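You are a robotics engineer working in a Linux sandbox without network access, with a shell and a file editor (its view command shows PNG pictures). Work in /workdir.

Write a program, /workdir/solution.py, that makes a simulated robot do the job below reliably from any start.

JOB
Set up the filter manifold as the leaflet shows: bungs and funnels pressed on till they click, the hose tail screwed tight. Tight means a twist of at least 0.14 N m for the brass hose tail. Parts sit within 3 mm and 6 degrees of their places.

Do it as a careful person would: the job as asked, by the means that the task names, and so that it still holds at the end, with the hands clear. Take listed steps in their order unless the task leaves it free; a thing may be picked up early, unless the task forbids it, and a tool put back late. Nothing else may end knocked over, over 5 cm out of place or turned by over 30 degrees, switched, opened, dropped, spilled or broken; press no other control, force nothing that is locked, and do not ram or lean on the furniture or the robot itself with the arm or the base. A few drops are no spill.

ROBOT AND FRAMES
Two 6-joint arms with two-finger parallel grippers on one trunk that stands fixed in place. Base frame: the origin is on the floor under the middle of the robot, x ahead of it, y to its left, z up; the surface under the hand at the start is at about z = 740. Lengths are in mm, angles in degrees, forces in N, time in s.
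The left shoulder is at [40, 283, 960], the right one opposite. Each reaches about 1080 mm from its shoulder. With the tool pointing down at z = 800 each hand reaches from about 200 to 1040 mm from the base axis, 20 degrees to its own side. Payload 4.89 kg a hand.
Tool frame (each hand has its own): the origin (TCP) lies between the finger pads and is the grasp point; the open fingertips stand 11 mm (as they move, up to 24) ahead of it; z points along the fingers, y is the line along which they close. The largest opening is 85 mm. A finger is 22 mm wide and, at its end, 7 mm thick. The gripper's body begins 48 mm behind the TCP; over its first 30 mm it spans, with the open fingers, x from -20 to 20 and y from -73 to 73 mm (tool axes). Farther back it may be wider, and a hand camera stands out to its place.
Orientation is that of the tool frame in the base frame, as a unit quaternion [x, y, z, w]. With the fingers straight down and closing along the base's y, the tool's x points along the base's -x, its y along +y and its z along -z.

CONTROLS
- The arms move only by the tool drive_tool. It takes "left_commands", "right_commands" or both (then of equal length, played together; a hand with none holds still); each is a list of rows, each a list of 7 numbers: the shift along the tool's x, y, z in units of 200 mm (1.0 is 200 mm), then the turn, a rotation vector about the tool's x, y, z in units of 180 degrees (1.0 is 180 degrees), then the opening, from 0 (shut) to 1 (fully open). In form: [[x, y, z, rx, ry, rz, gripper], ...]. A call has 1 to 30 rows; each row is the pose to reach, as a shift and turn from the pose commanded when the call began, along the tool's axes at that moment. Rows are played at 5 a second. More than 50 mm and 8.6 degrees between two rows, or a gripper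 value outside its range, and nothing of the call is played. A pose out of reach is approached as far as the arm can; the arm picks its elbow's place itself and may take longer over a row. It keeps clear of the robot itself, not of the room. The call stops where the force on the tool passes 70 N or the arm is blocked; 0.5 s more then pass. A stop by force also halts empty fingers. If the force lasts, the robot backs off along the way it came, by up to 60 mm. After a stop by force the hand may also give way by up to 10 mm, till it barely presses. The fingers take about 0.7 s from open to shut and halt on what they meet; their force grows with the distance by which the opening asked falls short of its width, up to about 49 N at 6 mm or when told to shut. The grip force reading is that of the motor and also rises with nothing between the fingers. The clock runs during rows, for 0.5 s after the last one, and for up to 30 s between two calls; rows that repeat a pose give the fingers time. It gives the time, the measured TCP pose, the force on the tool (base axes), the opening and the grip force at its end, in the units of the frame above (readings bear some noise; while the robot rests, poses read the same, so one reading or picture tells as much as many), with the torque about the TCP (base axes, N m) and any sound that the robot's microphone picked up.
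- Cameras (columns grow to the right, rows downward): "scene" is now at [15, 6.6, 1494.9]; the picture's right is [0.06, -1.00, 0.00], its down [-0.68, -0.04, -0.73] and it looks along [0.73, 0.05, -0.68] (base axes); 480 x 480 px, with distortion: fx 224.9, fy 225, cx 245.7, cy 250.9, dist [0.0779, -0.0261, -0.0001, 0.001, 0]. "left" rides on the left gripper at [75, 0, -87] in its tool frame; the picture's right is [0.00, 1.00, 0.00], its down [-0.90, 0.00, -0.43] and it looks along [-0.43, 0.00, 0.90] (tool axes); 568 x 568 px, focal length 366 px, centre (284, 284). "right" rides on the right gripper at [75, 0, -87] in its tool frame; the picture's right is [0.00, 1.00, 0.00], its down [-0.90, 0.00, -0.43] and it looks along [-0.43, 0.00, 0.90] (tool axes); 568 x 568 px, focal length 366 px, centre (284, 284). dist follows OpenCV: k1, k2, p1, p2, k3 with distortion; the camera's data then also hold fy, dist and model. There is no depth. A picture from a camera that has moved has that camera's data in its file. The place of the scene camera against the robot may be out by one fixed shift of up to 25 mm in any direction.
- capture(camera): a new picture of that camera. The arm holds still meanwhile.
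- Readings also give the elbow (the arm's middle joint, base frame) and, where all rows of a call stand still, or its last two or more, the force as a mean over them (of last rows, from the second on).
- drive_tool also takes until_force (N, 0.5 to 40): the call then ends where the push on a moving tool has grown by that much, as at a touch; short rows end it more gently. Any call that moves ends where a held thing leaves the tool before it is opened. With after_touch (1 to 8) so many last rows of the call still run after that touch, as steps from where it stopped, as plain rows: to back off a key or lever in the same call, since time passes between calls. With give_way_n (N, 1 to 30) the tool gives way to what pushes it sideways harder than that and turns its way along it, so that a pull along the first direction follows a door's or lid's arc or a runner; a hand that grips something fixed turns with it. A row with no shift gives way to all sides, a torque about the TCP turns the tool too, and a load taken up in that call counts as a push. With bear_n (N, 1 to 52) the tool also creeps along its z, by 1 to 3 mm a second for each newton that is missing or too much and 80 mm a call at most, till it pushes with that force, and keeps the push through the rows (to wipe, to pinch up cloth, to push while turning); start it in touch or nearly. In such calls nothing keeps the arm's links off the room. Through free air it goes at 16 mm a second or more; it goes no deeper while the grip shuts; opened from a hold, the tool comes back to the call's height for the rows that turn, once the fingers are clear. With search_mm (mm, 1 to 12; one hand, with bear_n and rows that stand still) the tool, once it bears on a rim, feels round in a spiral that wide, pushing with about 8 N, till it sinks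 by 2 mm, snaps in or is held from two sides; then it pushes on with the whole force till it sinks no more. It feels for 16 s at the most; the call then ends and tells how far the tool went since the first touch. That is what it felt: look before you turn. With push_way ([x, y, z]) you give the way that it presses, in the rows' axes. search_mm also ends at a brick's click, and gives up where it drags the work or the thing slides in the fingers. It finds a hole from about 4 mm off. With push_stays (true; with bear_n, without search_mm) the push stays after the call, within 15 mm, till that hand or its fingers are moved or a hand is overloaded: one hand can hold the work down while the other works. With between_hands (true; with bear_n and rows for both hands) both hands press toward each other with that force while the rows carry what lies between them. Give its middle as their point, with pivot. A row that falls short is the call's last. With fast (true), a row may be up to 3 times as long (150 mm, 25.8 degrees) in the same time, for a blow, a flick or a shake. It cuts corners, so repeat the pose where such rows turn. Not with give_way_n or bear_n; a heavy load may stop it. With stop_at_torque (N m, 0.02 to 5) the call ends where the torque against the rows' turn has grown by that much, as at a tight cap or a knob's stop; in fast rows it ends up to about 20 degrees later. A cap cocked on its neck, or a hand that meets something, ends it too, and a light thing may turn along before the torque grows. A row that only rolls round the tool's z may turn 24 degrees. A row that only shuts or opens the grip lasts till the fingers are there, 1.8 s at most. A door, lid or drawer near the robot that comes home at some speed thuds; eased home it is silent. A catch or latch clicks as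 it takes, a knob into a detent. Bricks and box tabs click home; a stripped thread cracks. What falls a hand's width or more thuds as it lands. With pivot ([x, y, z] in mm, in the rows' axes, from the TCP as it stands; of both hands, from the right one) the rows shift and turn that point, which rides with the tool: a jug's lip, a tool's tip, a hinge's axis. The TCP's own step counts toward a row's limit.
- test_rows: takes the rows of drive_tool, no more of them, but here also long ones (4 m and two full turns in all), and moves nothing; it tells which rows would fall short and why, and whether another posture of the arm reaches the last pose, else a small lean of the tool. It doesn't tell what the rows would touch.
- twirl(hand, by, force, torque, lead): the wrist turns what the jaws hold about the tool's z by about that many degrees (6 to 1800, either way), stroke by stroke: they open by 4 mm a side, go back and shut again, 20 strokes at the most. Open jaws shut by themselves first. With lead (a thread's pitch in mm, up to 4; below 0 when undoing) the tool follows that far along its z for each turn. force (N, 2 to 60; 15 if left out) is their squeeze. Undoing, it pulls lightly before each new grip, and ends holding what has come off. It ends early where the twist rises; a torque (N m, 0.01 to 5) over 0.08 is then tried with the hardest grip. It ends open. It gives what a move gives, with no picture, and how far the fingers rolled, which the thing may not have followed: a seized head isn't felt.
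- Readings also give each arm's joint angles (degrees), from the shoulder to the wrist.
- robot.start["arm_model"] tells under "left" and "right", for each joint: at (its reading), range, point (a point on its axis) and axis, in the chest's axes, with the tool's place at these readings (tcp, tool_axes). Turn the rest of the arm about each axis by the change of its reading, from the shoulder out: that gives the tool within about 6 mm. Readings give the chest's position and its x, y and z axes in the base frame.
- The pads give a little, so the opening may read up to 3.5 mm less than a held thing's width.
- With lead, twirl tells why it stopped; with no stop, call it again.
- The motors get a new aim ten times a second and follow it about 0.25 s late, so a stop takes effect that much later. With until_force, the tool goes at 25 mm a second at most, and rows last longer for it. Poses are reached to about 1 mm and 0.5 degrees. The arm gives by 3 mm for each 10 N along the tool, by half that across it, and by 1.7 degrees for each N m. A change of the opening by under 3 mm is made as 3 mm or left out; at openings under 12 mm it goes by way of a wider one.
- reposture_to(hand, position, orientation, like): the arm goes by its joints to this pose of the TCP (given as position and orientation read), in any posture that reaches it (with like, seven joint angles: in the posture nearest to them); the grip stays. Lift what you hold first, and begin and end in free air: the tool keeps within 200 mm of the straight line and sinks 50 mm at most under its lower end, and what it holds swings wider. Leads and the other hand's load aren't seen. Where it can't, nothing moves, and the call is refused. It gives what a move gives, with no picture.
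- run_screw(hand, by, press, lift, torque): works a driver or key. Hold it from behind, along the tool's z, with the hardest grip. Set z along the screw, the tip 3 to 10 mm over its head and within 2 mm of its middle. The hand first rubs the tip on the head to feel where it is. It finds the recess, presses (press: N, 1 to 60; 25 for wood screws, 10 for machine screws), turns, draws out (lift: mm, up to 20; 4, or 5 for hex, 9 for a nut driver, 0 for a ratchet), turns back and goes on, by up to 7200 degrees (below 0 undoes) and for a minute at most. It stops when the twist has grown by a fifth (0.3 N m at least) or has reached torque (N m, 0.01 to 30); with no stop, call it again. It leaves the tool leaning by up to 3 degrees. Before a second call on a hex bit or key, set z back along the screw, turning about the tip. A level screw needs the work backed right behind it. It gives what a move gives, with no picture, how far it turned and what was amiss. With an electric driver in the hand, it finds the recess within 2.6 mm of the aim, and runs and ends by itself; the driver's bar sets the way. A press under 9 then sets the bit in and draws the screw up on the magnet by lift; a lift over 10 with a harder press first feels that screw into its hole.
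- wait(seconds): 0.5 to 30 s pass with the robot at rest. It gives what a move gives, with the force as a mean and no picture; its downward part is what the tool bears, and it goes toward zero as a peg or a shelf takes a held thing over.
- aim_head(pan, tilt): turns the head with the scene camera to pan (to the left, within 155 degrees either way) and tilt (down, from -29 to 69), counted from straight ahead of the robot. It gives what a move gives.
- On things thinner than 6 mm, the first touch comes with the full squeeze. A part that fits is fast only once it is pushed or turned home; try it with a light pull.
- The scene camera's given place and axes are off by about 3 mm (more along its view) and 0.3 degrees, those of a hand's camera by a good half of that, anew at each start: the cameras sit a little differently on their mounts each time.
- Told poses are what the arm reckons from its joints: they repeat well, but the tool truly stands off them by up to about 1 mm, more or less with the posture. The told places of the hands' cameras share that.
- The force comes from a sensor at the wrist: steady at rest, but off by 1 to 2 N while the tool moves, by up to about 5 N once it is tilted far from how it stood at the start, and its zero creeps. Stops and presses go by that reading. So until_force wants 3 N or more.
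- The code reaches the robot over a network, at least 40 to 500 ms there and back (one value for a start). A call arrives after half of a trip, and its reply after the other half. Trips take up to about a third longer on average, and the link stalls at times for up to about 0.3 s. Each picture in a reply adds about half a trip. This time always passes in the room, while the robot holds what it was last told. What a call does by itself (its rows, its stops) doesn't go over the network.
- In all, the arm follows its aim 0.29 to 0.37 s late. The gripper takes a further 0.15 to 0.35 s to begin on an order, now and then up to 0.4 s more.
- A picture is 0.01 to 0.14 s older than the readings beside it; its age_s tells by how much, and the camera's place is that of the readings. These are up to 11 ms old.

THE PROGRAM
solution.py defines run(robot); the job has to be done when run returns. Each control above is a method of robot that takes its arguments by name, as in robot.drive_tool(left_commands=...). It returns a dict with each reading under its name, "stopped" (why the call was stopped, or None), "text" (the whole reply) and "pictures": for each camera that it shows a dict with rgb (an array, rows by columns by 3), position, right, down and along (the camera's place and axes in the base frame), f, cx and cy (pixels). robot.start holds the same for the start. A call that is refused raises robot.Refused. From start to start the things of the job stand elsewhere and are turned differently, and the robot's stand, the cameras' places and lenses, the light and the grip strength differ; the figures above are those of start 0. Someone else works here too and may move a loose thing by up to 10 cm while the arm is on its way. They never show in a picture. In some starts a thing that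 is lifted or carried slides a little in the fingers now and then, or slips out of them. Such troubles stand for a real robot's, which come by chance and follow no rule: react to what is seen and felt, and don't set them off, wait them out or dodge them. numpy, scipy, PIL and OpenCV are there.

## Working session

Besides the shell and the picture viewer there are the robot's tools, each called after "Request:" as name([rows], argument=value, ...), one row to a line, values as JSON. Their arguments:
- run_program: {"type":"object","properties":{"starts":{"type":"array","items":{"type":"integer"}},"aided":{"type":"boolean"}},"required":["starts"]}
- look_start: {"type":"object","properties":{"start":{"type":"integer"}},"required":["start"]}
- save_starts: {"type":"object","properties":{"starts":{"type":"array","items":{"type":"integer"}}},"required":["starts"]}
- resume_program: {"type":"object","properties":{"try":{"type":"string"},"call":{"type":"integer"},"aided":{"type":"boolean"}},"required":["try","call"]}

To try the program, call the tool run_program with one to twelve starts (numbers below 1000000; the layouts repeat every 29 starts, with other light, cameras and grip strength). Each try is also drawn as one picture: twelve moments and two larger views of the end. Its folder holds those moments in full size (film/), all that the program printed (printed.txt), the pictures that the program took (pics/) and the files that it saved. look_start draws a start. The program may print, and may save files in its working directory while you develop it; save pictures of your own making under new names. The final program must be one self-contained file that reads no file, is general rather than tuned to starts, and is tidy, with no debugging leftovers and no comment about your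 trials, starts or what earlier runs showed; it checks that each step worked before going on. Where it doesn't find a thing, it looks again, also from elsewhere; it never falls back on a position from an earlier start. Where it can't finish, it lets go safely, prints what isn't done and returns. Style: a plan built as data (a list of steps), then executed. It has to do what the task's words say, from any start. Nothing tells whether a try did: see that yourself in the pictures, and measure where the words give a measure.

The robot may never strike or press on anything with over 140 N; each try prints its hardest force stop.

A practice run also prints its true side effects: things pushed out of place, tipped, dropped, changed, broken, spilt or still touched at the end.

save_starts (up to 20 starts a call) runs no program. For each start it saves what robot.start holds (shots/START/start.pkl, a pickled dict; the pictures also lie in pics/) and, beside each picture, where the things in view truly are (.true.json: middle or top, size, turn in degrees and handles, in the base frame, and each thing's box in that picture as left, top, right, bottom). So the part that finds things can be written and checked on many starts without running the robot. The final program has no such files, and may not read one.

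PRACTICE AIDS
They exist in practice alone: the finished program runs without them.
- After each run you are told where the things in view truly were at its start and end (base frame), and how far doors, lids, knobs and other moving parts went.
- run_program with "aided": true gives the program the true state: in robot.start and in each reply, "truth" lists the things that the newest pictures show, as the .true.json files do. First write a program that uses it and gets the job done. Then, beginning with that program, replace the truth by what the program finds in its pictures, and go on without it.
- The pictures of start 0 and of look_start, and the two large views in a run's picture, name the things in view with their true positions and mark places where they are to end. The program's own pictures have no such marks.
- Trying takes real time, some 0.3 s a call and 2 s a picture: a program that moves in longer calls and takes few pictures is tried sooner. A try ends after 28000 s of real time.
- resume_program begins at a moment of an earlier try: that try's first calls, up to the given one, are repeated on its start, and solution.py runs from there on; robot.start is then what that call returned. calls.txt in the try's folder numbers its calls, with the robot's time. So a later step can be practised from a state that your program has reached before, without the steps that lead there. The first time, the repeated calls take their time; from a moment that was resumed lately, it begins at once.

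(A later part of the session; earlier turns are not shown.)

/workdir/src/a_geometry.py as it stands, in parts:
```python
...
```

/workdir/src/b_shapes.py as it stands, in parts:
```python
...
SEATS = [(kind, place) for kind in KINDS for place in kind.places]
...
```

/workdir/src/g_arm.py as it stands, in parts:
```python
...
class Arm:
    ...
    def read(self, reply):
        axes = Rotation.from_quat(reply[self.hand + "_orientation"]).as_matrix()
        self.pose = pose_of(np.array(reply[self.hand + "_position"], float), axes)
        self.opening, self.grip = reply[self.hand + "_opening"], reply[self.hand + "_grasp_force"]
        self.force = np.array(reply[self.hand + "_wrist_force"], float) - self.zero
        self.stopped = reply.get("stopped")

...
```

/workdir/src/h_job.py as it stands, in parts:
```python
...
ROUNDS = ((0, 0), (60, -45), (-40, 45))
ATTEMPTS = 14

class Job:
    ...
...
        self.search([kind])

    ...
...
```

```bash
        """A picture of the target from above, by the handiest of the hands."""
        views = {hand: view_pose(hand, np.array(target, float), distance, yaw, self.bench.obstacles()) for hand in hands}
        hand = min(views, key=lambda hand: views[hand][0] + 15 * (hand != self.arm.hand))
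        if views[hand][0] == np.inf:
            raise Trouble("the cameras cannot get a view of a place")
        arm = self.take(hand)
        arm.asked = OPEN
        self.travel(arm, views[hand][1])
        return arm.picture()

    def overview(self, offset, yaw):
        """Pictures of the whole table by both hands."""
        return [self.view((x - offset, y + offset * SIDE[hand], TABLE), 430, [hand], yaw * SIDE[hand])
                for hand, outer, inner in (("left", 500, 240), ("right", -280, -20))
                for x, y in ((650, outer), (920, outer), (920, inner), (650, inner))]

    def locate_manifold(self):
        pictures = []
        for offset, yaw in ROUNDS:
            pictures += self.overview(offset, yaw)
            frame = find_manifold(pictures, self.bench.fitted)
            if frame:
                self.bench.frame = frame
                return pictures
        raise Trouble("the manifold is not to be seen")

    def survey(self):
        bench, pictures = self.bench, self.locate_manifold()
        bench.find_fixtures(pictures)
        for hand in ("right", "left"):
            close = [self.view(bench.frame.origin + 60 * UP, 290, [hand], yaw) for yaw in (-90, 0, 90)]
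            self.arms[hand].mount, bench.frame = calibrate(close, bench.frame)
            pictures += close
        for picture in pictures:
            picture.remount(self.arms[picture.hand].mount)
            bench.absorb(picture)
        self.search(KINDS, ROUNDS[1:])
        bench.mark_ground()

    def search(self, kinds, rounds=ROUNDS):
        """Looks over the table from new places for as long as parts of these kinds are missing."""
        for offset, yaw in rounds:
            if any(map(self.bench.missing, kinds)):
                pictures = self.overview(offset, yaw)
                if DISC in kinds and (offset, yaw) == ROUNDS[0]:
                    self.bench.find_fixtures(pictures)
                for picture in pictures:
                    self.bench.absorb(picture)

    # ---- handling

    def approach(self, part, leg):
        """Brings the open fingers round the part; tells whether it lay as the leg expects."""
        bench, hover = self.bench, backed(leg.pick, HOVER)
        if elevation_of(hover[:3] + tool_axes(hover) @ CAMERA_PLACE - part.body.middle) < 45:
            bench.absorb(self.view(part.body.middle, 230, [leg.hand], leg.pick[3]))
            if part not in bench.loose:
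                raise Trouble(f"the {part.kind.name} is not where it was")
        arm = self.take(leg.hand)
        arm.asked, arm.hold = min(leg.hold.width + PLAY, OPEN), leg.hold
        self.travel(arm, hover)
        picture = arm.picture()
        bench.absorb(picture)
        if part in bench.loose and not bench.confirm(picture, part):
            bench.loose.remove(part)
        if part not in bench.loose:
            raise Trouble(f"the {part.kind.name} is not where it was")
        pose, others = leg.pick_at(part.body), apart_from(part.body, bench.obstacles(part))
        if angle_between(part.body.axis, leg.start.axis) > 9 or not workable(arm.hand, leg.hold, pose, others):
            return False
        if arm.feel([backed(pose, HOVER - 5), pose], 8) and np.linalg.norm((arm.pose - pose)[:3]) > 3:
            raise Trouble(f"the fingers met something on the way to the {part.kind.name}")
        return True

    def pick(self, part, leg):
        bench, arm, name, before = self.bench, self.arm, part.kind.name, part.body
        if not bench.confirm(arm.picture(), part) or angle_between(part.body.axis, before.axis) > 9:
            raise Trouble(f"the {name} is not between the fingers")
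        pose = leg.pick_at(part.body)
        if np.linalg.norm((arm.pose - pose)[:3]) > 1.3:
            arm.aim = arm.pose
            arm.move(pose)
        arm.set_opening(leg.hold.shut)
        if abs(arm.opening - leg.hold.width + 1) > 4.5:
            raise Trouble(f"the fingers closed on {arm.opening:.0f} mm, not on the {name}")
        bench.loose.remove(part)
        arm.note_load(arm.picture(), part.body)
        arm.move(shifted(arm.aim, LIFT * UP))

    def set_down(self, kind, pose, height):
        """Lowers the held part on the table, feeling for it from that height on, and sees how it comes to lie."""
        arm = self.arm
        arm.lower(pose, height, 10, 4)
        arm.relax()
        body = arm.held()[0]
        elevation = min(kind.rests, key=lambda rest: abs(rest - elevation_of(body.axis)))
        if elevation < 90:
            body = resting(kind.shape, body.middle, elevation, bearing(body.axis))
        else:
            body = resting(kind.shape, body.origin, elevation, bearing(body.axes[:, 0]))
        self.bench.loose.append(Part(kind, body))
        arm.withdraw()
        self.bench.absorb(arm.picture())
        if self.bench.missing(kind):
            self.bench.absorb(self.view(body.middle, 260))

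    def stage(self, kind, leg):
        """Sets the held part down on the table, to be taken anew."""
        bench, arm = self.bench, self.arm
        self.travel(arm, shifted(leg.put, LIFT * UP))
        picture = arm.picture()
        if not arm.watch_load(picture):
            raise Trouble(f"the {kind.name} does not sit in the fingers as it should")
        bench.absorb(picture, arm.held())
        pose, obstacles = aligned(leg.put, arm.load, leg.goal), bench.obstacles()
        room = min(body.shape.distance(body.to_own(leg.goal.middle)) for body in obstacles)
        if room < kind.shape.bound[0] or not workable(arm.hand, arm.hold, pose, obstacles):
            raise Trouble(f"the {kind.name} cannot be set down as planned")
        self.set_down(kind, pose, 10)

    def insert(self, kind, place, pose):
        """Lowers the held part into its seat, and keeps hold of it."""
        bench, arm = self.bench, self.arm
        slack = 6.7 if kind is TAIL else 3.5
        self.travel(arm, shifted(pose, (kind.entry + 22) * UP))
        for _ in range(3):
            picture = arm.picture()
            if not arm.watch_load(picture):
                raise Trouble(f"the {kind.name} does not sit in the fingers as it should")
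            if not bench.track_manifold(picture, arm.held()):
                raise Trouble("the manifold is not where it was")
            seat = bench.find_seat(picture, kind, place, arm.held())
            pose = aligned(pose, arm.load, seat)
            if (not workable(arm.hand, arm.hold, pose, apart_from(seat, bench.obstacles()))
                    or kind is TAIL and lean_of(pose) > 3):
                raise Trouble(f"the {kind.name} has swung too far in the fingers")
            arm.asked = 0.0
            touched = arm.lower(pose, kind.entry + 3, 6, 7)
            if arm.pose[2] - pose[2] > slack:
                arm.bear(9, search_mm=5)
                arm.relax()
            if touched and arm.pose[2] - pose[2] < slack:
                return
            arm.move(shifted(arm.pose, (pose[2] - arm.pose[2] + kind.entry + 22) * UP))
            arm.set_opening(arm.hold.shut)
        raise Trouble(f"the {kind.name} does not go in")

    def carry(self, kind, place):
        """Brings a part one leg nearer to its seat."""
        bench = self.bench
        if not bench.parts(kind):
            self.search([kind])
        if not bench.parts(kind):
            raise GivingUp(f"no {kind.name} is to be seen")
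        part = bench.parts(kind)[0]
        leg = next_leg(bench, part, bench.seat(kind, place), self.arm.hand)
        if not self.approach(part, leg):
            return
        self.pick(part, leg)
        if not leg.final:
            return self.stage(kind, leg)
        self.arm.clicked = False
        self.insert(kind, place, leg.put)
        if kind is TAIL:
            return self.screw(place)
        if kind.pressing:
            self.arm.push((15, 28))
        if kind.pressing and self.arm.clicked:
            self.fast.add((kind, place))
        bench.fitted.append((kind, place))
        self.arm.withdraw()

    # ---- making parts fast

    def reach_for(self, hold, body):
        """The arm and the pose with which a fitted part is best reached."""
        others = apart_from(body, self.bench.obstacles())
        options = [(cost + abs(angle) / 10 + (hand != self.arm.hand), hand, pose) for hand in SIDE
                   for angle, cost, pose in zip(hold.angles, *best_grasps(hand, hold, body, others))]
        cost, hand, pose = min(options, key=lambda option: option[0])
        if cost == np.inf:
            raise Trouble("neither hand can reach a fitted part")
        return self.take(hand), pose

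    def screw(self, place):
        """Screws the hose tail, which is between the fingers, tight on its stud."""
        arm = self.arm
        if arm.load:
            arm.bear(6)
            self.bench.fitted.append((TAIL, place))
        for _ in range(3):
            arm.twirl(1440, lead=1.5, force=20, torque=0.3)
            if "torque" in str(arm.stopped):
                self.fast.add((TAIL, place))
                return arm.withdraw()
        raise Trouble("the hose tail does not get tight")

    def screw_again(self, place):
        """Takes the hose tail where it stands on its stud and screws it tight."""
        seat, hold = self.bench.seat(TAIL, place), TAIL.holds[0]
        arm, _ = self.reach_for(hold, seat)
        picture = self.view(seat.middle, 220, [arm.hand])
        body = self.bench.track_manifold(picture) and self.bench.examine(picture, TAIL, place)
        if not body:
            raise Trouble("the hose tail is not on its stud")
        height = body.origin[2] - seat.origin[2]
        seat = self.bench.seat(TAIL, place).moved(max(height, 0.0) * UP)
        arm, pose = self.reach_for(hold, seat.spun(bearing(body.axes[:, 0]) - bearing(seat.axes[:, 0])))
        arm.asked = hold.width + PLAY
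        self.travel(arm, backed(pose, HOVER))
        arm.feel([pose], 8)
        self.screw(place)

    def press(self, kind, place):
        """Presses a part home with the fingertips."""
        seat, hold = self.bench.seat(kind, place), kind.pressing
        arm, pose = self.reach_for(hold, seat)
        x, _, z = tool_axes(pose).T
        edge = pose[:3] + fingertip(hold.width) * z - 11 * np.sign(x[2].round(2)) * x
        pose = shifted(pose, seat.to_world(hold.height * UP) - edge)
        arm.asked, arm.clicked = hold.width, False
        self.travel(arm, shifted(pose, 25 * UP))
        if arm.feel([shifted(pose, 18 * UP), shifted(pose, -5 * UP)], 5):
            arm.push((25, 40, 50, 58) if arm.pose[2] - pose[2] < 4.5 else (12,))
        arm.asked = OPEN
        arm.move(shifted(arm.pose, 10 * UP), backed(shifted(arm.pose, 10 * UP), HOVER))
        if not arm.clicked:
            raise Trouble(f"the {kind.name} has not clicked")
        self.fast.add((kind, place))

    # ---- checking and recovering

    def check(self, kind, place):
        picture = self.arm.picture()
        body = self.bench.track_manifold(picture) and self.bench.examine(picture, kind, place)
        if not (body and sits(body, self.bench.seat(kind, place))):
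            raise Trouble(f"the {kind.name} is not seen on its seat")
        self.checked.add((kind, place))

    def review(self, seats):
        """Looks at each place of these seats and takes note of what is on it, from the top down."""
        bench = self.bench
        for place in sorted({place for _, place in seats}):
            stack = [kind for kind in reversed(KINDS) if (kind, place) in seats]
            picture = self.view(bench.seat(stack[0], place).middle, 220)
            if not bench.track_manifold(picture):
                self.locate_manifold()
                raise Trouble("the manifold has been moved")
            for kind in stack:
                if self.take_note(picture, kind, place):
                    break

    def take_note(self, picture, kind, place):
        """Brings the record of one seat in line with a picture; tells whether the part is in or on it."""
        bench, key = self.bench, (kind, place)
        if kind.pressing and key in self.fast:
            self.checked.add(key)
            return True
        seat = bench.seat(kind, place)
        bench.loose = [part for part in bench.loose if np.linalg.norm(part.body.middle - seat.middle) > 25]
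        bench.fitted = [other for other in bench.fitted if other != key]
        body = bench.examine(picture, kind, place)
        if body and (sits(body, seat) or kind is TAIL):
            bench.fitted.append(key)
        elif body:
            bench.loose.append(Part(kind, body, propped=True))
        if not (body and sits(body, seat)):
            self.fast.discard(key)
            self.checked.discard(key)
        return body is not None

    def free_hand(self, kind):
        """Puts down what the working hand holds, or lets go of what it touches."""
        arm = self.arm
        if arm.stopped:
            arm.relax()
        if arm.load is None:
            return arm.withdraw()
        pose = aside(self.bench, arm, kind)
        self.travel(arm, shifted(pose, LIFT * UP))
        self.set_down(kind, pose, 30)

    def recover(self, kind, place):
        """Frees the hand after a trouble and takes stock of the manifold and of the table."""
        scene = np.append(self.arm.pose[:2], TABLE)
        self.free_hand(kind)
        self.bench.absorb(self.view(scene, 380))
        self.review({*self.bench.fitted, (kind, place)})
        self.search([kind])

    # ---- the steps of the plan

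    def advance(self, kind, place):
        if (kind, place) not in self.bench.fitted:
            self.carry(kind, place)
        elif kind is TAIL and (kind, place) not in self.fast:
            self.screw_again(place)
        elif kind.pressing and (kind, place) not in self.fast:
            self.press(kind, place)
        else:
            self.check(kind, place)

    def install(self, *last):
        """Works on the first seat that is not done, up to the given one, until all of these are."""
        seats, trouble = SEATS[:SEATS.index(last) + 1], None
        for _ in range(ATTEMPTS):
            try:
                if trouble:
                    self.recover(*seat)
                trouble, seat = None, next((seat for seat in seats if seat not in self.checked), None)
                if seat is None:
                    return
                self.advance(*seat)
            except Trouble as error:
                trouble = error
        raise GivingUp(str(trouble or "the part does not get to its seat"))

    def inspect(self):
        """Looks the whole manifold over once more and mends what is amiss."""
        try:
            self.review(self.bench.fitted)
        except Trouble:
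            self.checked.discard(SEATS[-1])
        self.install(*SEATS[-1])

    def clear_hands(self):
        for arm in (self.arm, *self.arms.values()):
            self.park(arm)

    def leave_off(self):
        """Lets go safely and clears the hands, as far as that can be done."""
        with suppress(Trouble):
            self.free_hand(next((kind for kind in KINDS if self.arm.load and kind.shape is self.arm.load.shape), None))
        with suppress(Trouble):
            self.clear_hands()


PLAN = [("finding the manifold and the parts", Job.survey, ()),
        *((f"{kind.name} {kind.places.index(place) + 1}", Job.install, (kind, place)) for kind, place in SEATS),
        ("the last look", Job.inspect, ()),
        ("clearing the hands", Job.clear_hands, ())]


def run(robot):
    job = Job(robot)
    for done, (_, step, arguments) in enumerate(PLAN):
        try:
            step(job, *arguments)
        except (Trouble, GivingUp) as reason:
            job.leave_off()
            print(f"Stopped: {reason}. Not done: {', '.join(name for name, _, _ in PLAN[done:])}.")
            return
    print("The filter manifold is set up.")
EOF
python - <<'EOF'
def sub(f,a,b):
    s=open(f).read();assert s.count(a)==1,(f,a);open(f,'w').write(s.replace(a,b))
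sub('/workdir/src/a_geometry.py','from dataclasses','from contextlib import suppress\nfrom dataclasses')
sub('/workdir/src/a_geometry.py','''tried again."""
''','''tried again."""


class GivingUp(Exception):
    """A step cannot be done."""
''')
f='/workdir/dev/trace.py'
sub(f,"fixtures=[(f.shape.size,*_b(f)) for f in B.fixtures]","fixtures=[(f.shape.size,*_b(f)) for f in (B.rack,B.leaflet) if f]")
sub(f,"not in('wrapper','play',","not in('wrapper','call','advance','install','play',")
sub(f,"def _f(): r=_S['fit'];","""_bf0=best_fit
def best_fit(pic,guesses,*a,**k):
    b,s=_bf0(pic,guesses,*a,**k);g=guesses[0];_S['fit']=Fit(np.append(b.middle-g.middle,[0,0,angle_between(b.axis,g.axis)]),None,s,0,None);return b,s
def _f(): r=_S['fit'];""")
sub(f,"_wrap(Bench,'seated',lambda r,s,pic,k,p:_log('      seated',r,_f(),_err(k,s.seat(k,p))))","_wrap(Bench,'examine',lambda r,s,pic,k,p:_log('      seated',bool(r and sits(r,s.seat(k,p))),_f(),k.name,r is not None,_err(k,s.seat(k,p))))")
sub(f,"_wrap(Job,'pick',None","_wrap(Job,'recover',None,lambda s,k,p:_log('+++ recover'))\n_wrap(Job,'approach',None")
sub(f,"_log('      load',_f(),","_log('      load',_f(),r,")
sub('/workdir/dev/lib.py',"B.fixtures=[Body(Box(s),o,a) for s,o,a in m['fixtures']]","F=[Body(Box(s),o,a) for s,o,a in m['fixtures']]+[None,None]")
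sub('/workdir/dev/lib.py',"B.rack=B.fixtures[0] if B.fixtures else None","B.rack,B.leaflet=F[:2]")
sub('/workdir/dev/t11.py',"[k.name for k in B.missing()]","[k.name for k in KINDS if B.missing(k)]")
sub('/workdir/dev/t11.py',"for f in B.fixtures]","for f in (B.rack,B.leaflet)]")
sub('/workdir/dev/t11.py',"B=Bench();B.frame=fr;","B=Bench();f2=find_manifold([topic(v['pic'],85,v['read'],v['hand']) for v in V if v['tag']=='survey'][-8:],[]);B.frame=fr;")
sub('/workdir/dev/t11.py',"out=[run[-8:]+","out=[run[-8:]+' man %s'%(f2 and ((f2.origin-fr.origin).round(1),angle_between(f2.axes[0],fr.axes[0]).round(1)),)+")
sub('/workdir/dev/t13.py',"B.fixtures=[Body(Box(s),o,a) for s,o,a in F]","B.rack,B.leaflet=[Body(Box(s),o,a) for s,o,a in F]")
sub('/workdir/dev/t13.py',"B.loose.append(Part(kind,leg.goal))","e=elevation_of(leg.goal.axis);s+='(%.0f) '%e if e<89 else '';B.loose.append(Part(kind,leg.goal if min(abs(e-r) for r in kind.rests)<1 else resting(kind.shape,leg.goal.origin,90,0)))")
EOF
cat build.sh; timeout 570 python dev/t11.py
```

```text
#!/bin/bash
cd /workdir; cat src/*.py "$@" > solution.py; python3 -m pyflakes solution.py 2>/dev/null; python3 -c "import ast;ast.parse(open('solution.py').read())"; wc -l solution.py
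_start29 man (array([1.3, 0.6, 0. ]), np.float64(0.0)) t=12.4 missing []
   support disc [934. 407. 776.] sc 0.76 det 0.82 err 4.2 0 
   hose tail [732. -89. 751.] sc 0.76 det 1.16 err 999.0 0 
_start30 man (array([ 0.6, -1.2,  0. ]), np.float64(0.1)) t=12.2 missing []
   hose tail [ 615. -198.  751.] sc 0.70 det 0.89 err 0.9 0 
_start31 man (array([-3.2,  2.2,  0. ]), np.float64(0.2)) t=12.1 missing []
   filter base [699. 490. 765.] sc 0.81 det 0.88 err 3.2 0 
   hose tail [ 744. -257.  751.] sc 0.65 det 1.08 err 999.0 0 
_start32 man (array([-0.7, -0. ,  0. ]), np.float64(0.2)) t=12.8 missing []
   hose tail [930.   2. 751.] sc 0.71 det 0.97 err 999.0 0 
   lid [ 907. -188.  753.] sc 0.82 det 0.79 err 3.3 0 
_start33 man (array([-2.7, -0.6,  0. ]), np.float64(0.1)) t=10.4 missing []
   hose tail [599.  10. 751.] sc 0.70 det 1.36 err 999.0 0 
   lid [ 977. -204.  753.] sc 0.82 det 0.77 err 3.5 0 
_start34 man (array([ 0.5, -1.1,  0. ]), np.float64(0.1)) t=12.1 missing []
   hose tail [ 642. -208.  751.] sc 0.67 det 0.88 err 999.0 0 
_start36 man (array([-0.8, -1.7,  0. ]), np.float64(0.2)) t=11.8 missing []
_start39 man (array([-0.1,  0.1,  0. ]), np.float64(0.2)) t=14.8 missing []
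   hose tail [758.  73. 751.] sc 0.71 det 1.30 err 999.0 0 
   filter base [599. 113. 765.] sc 0.69 det 0.95 err 0.8 0 
   lid [ 944. -270.  753.] sc 0.81 det 0.86 err 3.5 0 
_start41 man (array([-0.2,  1. ,  0. ]), np.float64(0.1)) t=11.4 missing []
   hose tail [616.  -6. 751.] sc 0.63 det 1.18 err 1.0 0 
   funnel [1002. -323.  767.] sc 0.83 det 0.82 err 3.3 3 
_start42 man (array([0.8, 1.3, 0. ]), np.float64(0.2)) t=10.6 missing []
   hose tail [ 794. -122.  751.] sc 0.73 det 1.08 err 999.0 0 
_start44 man (array([0.9, 1.9, 0. ]), np.float64(0.2)) t=11.2 missing []
   hose tail [ 588. -123.  751.] sc 0.74 det 0.93 err 999.0 0 
_start47 man (array([ 0.3, -5.1,  0. ]), np.float64(0.3)) t=11.2 missing []
   hose tail [ 883. -136.  751.] sc 0.75 det 0.96 err 999.0 0 
_start49 man (array([ 0.4, -0.6,  0. ]), np.float64(0.1)) t=12.7 missing []
   hose tail [778.  -6. 751.] sc 0.67 det 0.98 err 999.0 0 
_start50 man (array([1.5, 1.4, 0. ]), np.float64(0.2)) t=11.4 missing []
   hose tail [532. -52. 751.] sc 0.72 det 0.95 err 999.0 0 
_start51 man (array([0.7, 2.3, 0. ]), np.float64(0.0)) t=12.3 missing []
   bung [500. 406. 753.] sc 0.83 det 0.96 err 3.5 0 
   lid [ 848. -210.  753.] sc 0.86 det 1.00 err 3.4 0 
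   hose tail [545. 238. 751.] sc 0.69 det 1.05 err 999.0 0 
_start55 man (array([0.3, 0.4, 0. ]), np.float64(0.0)) t=13.0 missing []
   hose tail [591.  86. 751.] sc 0.68 det 1.14 err 999.0 0 
```

```bash
cd /workdir && ./build.sh dev/trace.py && timeout 560 python dev/t13.py | cut -c1-330
```

```text
1848 solution.py
_start29 7s HO:l40/50 r0/0 BU:l0/0 BU:l4/5 BU:r9/9 FI:l0/0 FI:l4/5 FI:l25/25 SU:l0/0 SU:l4/5 SU:l9/9 FU:r43/45 l0/0 FU:r39/50 l4/4 FU:r39/50 r15/15 LI:l15/15 LI:r25/25 LI:r15/15 
_start30 14s HO:r40/50 r0/0 BU:r4/4 BU:r0/0 BU:r0/0 FI:l0/0 FI:l0/0 FI:l0/0 SU:l0/0 SU:l0/0 SU:l0/0 FU:r10/1 (2) r43/45 r43/45 r4/4 FU:r0/0 FU:r43/45 r0/0 LI:r4/4 LI:r0/0 LI:r0/0 
_start31 15s HO:r30/38 (68) r0/0 BU:r9/9 BU:l4/5 BU:r4/4 FI:l0/0 FI:r0/0 FI:l0/0 SU:l0/0 SU:l0/0 SU:l0/0 FU:r39/50 r9/9 FU:r1/10 (2) r44/45 r0/0 FU:r43/45 r0/0 LI:l4/4 LI:r4/4 LI:r0/0 
_start32 11s HO:l19/48 (68) r9/9 l0/0 BU:l0/0 BU:l0/0 BU:l0/0 FI:l9/9 FI:l0/0 FI:l9/9 SU:l0/0 SU:l0/0 SU:l0/0 FU:l38/50 l0/0 FU:r1/1 (2) l44/45 l0/0 FU:r30/1 (2) r43/45 l0/0 LI:l0/0 LI:l4/4 LI:r20/20 
_start33 10s HO:r40/50 r0/0 BU:r9/9 BU:l0/0 BU:l0/0 FI:l0/0 FI:l0/0 FI:r0/0 SU:l0/0 SU:l0/0 SU:l0/0 FU:r1/1 (2) l43/45 l0/0 FU:r42/50 r0/0 FU:r43/45 r0/0 LI:l0/0 LI:r9/9 LI:r0/0 
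_start34 9s HO:r44/45 r0/0 BU:r4/4 BU:r0/0 BU:r0/0 FI:l0/0 FI:r4/4 FI:r9/9 SU:l0/0 SU:l0/0 SU:l0/0 FU:r38/49 r4/4 FU:r43/45 r0/0 FU:r42/50 r0/0 LI:r9/9 LI:r0/0 LI:r0/0 
_start36 9s HO:r2/0 (0) r39/50 r0/0 BU:l0/0 BU:l0/0 BU:l20/20 FI:l0/0 FI:l0/0 FI:r9/9 SU:l0/0 SU:l0/0 SU:l9/9 FU:l28/45 (75) l0/0 FU:r38/49 l0/0 FU:r29/45 (75) r9/9 LI:l0/0 LI:l4/5 LI:r15/15 
_start39 8s HO:r30/38 (68) r0/0 BU:l0/0 BU:l4/4 BU:r9/9 FI:l0/0 FI:l4/4 FI:r9/9 SU:l0/0 SU:l4/4 SU:l9/9 FU:r42/50 l4/4 FU:r38/50 l4/4 FU:r43/45 r15/15 LI:l4/4 LI:r25/25 LI:r15/15 
_start41 12s HO:r39/50 l0/0 BU:r0/0 BU:r0/0 BU:r4/4 FI:l9/9 FI:l20/20 FI:l0/0 SU:l4/4 SU:l0/0 SU:l0/0 FU:r1/1 (2) r15/11 (2) r43/45 r43/45 r43/45 r0/0 FU:r0/0 FU:r4/4 LI:r0/0 LI:r0/0 LI:r9/9 
_start42 8s HO:r39/50 l0/0 BU:l0/0 BU:l9/9 BU:l0/0 FI:l0/0 FI:l4/4 FI:l0/0 SU:l0/0 SU:l0/0 SU:l0/0 FU:r42/50 l0/0 FU:r11/11 (2) l44/45 l0/0 FU:l44/45 l4/4 LI:l20/20 LI:r29/29 LI:l4/4 
_start44 10s HO:r40/50 l0/0 BU:r0/0 BU:r0/0 BU:r4/4 FI:r4/4 FI:l0/0 FI:l0/0 SU:l0/0 SU:l0/0 SU:l0/0 FU:r39/49 r0/0 FU:r43/45 r0/0 FU:r43/45 r4/4 LI:r0/0 LI:r0/0 LI:r9/9 
_start47 12s HO:r0/0 (0) r40/50 r0/0 BU:l0/0 BU:l0/0 BU:r0/0 FI:l4/4 FI:l0/0 FI:r0/0 SU:l0/0 SU:l0/0 SU:l0/0 FU:l42/50 l0/0 FU:r43/45 l0/0 FU:r1/1 (2) l43/45 r4/4 LI:l0/0 LI:l0/0 LI:r4/4 
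_start49 10s HO:r21/48 (68) r0/0 BU:l0/0 BU:l0/0 BU:l0/0 FI:l0/0 FI:l0/0 FI:l0/0 SU:l0/0 SU:l0/0 SU:l0/0 FU:l39/50 l0/0 FU:r43/45 l0/0 FU:r43/45 r4/5 LI:l0/0 LI:l9/9 LI:r9/9 
_start50 10s HO:r40/49 r0/0 BU:l0/0 BU:r9/9 BU:l4/4 FI:l0/0 FI:l0/0 FI:l0/0 SU:l0/0 SU:l0/0 SU:l0/0 FU:l34/45 (75) l0/0 FU:r34/45 (75) l0/0 FU:r29/45 (75) r0/0 LI:l0/0 LI:l0/0 LI:r4/4 
_start51 13s HO:r44/45 r0/0 BU:l0/0 BU:r9/9 BU:r0/0 FI:l0/0 FI:l0/0 FI:r0/0 SU:l0/0 SU:l0/0 SU:l0/0 FU:r20/1 (2) l43/45 l0/0 FU:r43/45 r34/45 (75) r4/5 FU:r0/0 LI:l0/0 LI:r4/5 LI:r0/0 
_start55 9s HO:r20/48 (68) r0/0 BU:l0/0 BU:r0/0 BU:r0/0 FI:l0/0 FI:l0/0 FI:r0/0 SU:l0/0 SU:l0/0 SU:l0/0 FU:r43/45 l0/0 FU:r43/45 r4/4 FU:r43/45 r0/0 LI:l0/0 LI:r4/4 LI:r0/0 
```

```bash
cd /workdir && python - <<'EOF'
def sub(f,a,b):
    s=open(f).read();assert s.count(a)==1,(f,a);open(f,'w').write(s.replace(a,b))
f='/workdir/src/h_job.py'
sub(f,"ATTEMPTS = 14","MOST_STEPS, MOST_TROUBLES = 40, 9")
s=open(f).read();a=s.index("        seats, trouble = SEATS");b=s.index("    def inspect")
s=s[:a]+'''        seats, seat, troubled, troubles = SEATS[:SEATS.index(last) + 1], last, False, 0
        for _ in range(MOST_STEPS):
            try:
                if troubled:
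                    self.recover(*seat)
                troubled, seat = False, next((seat for seat in seats if seat not in self.checked), None)
                if seat is None:
                    return
                self.advance(*seat)
            except Trouble as trouble:
                troubled, troubles = True, troubles + 1
                if troubles > MOST_TROUBLES:
                    raise GivingUp(trouble) from trouble
        raise GivingUp("a part does not get to its seat")

'''+s[b:]
open(f,'w').write(s)
EOF
./build.sh dev/trace.py
```

```text
1850 solution.py
```

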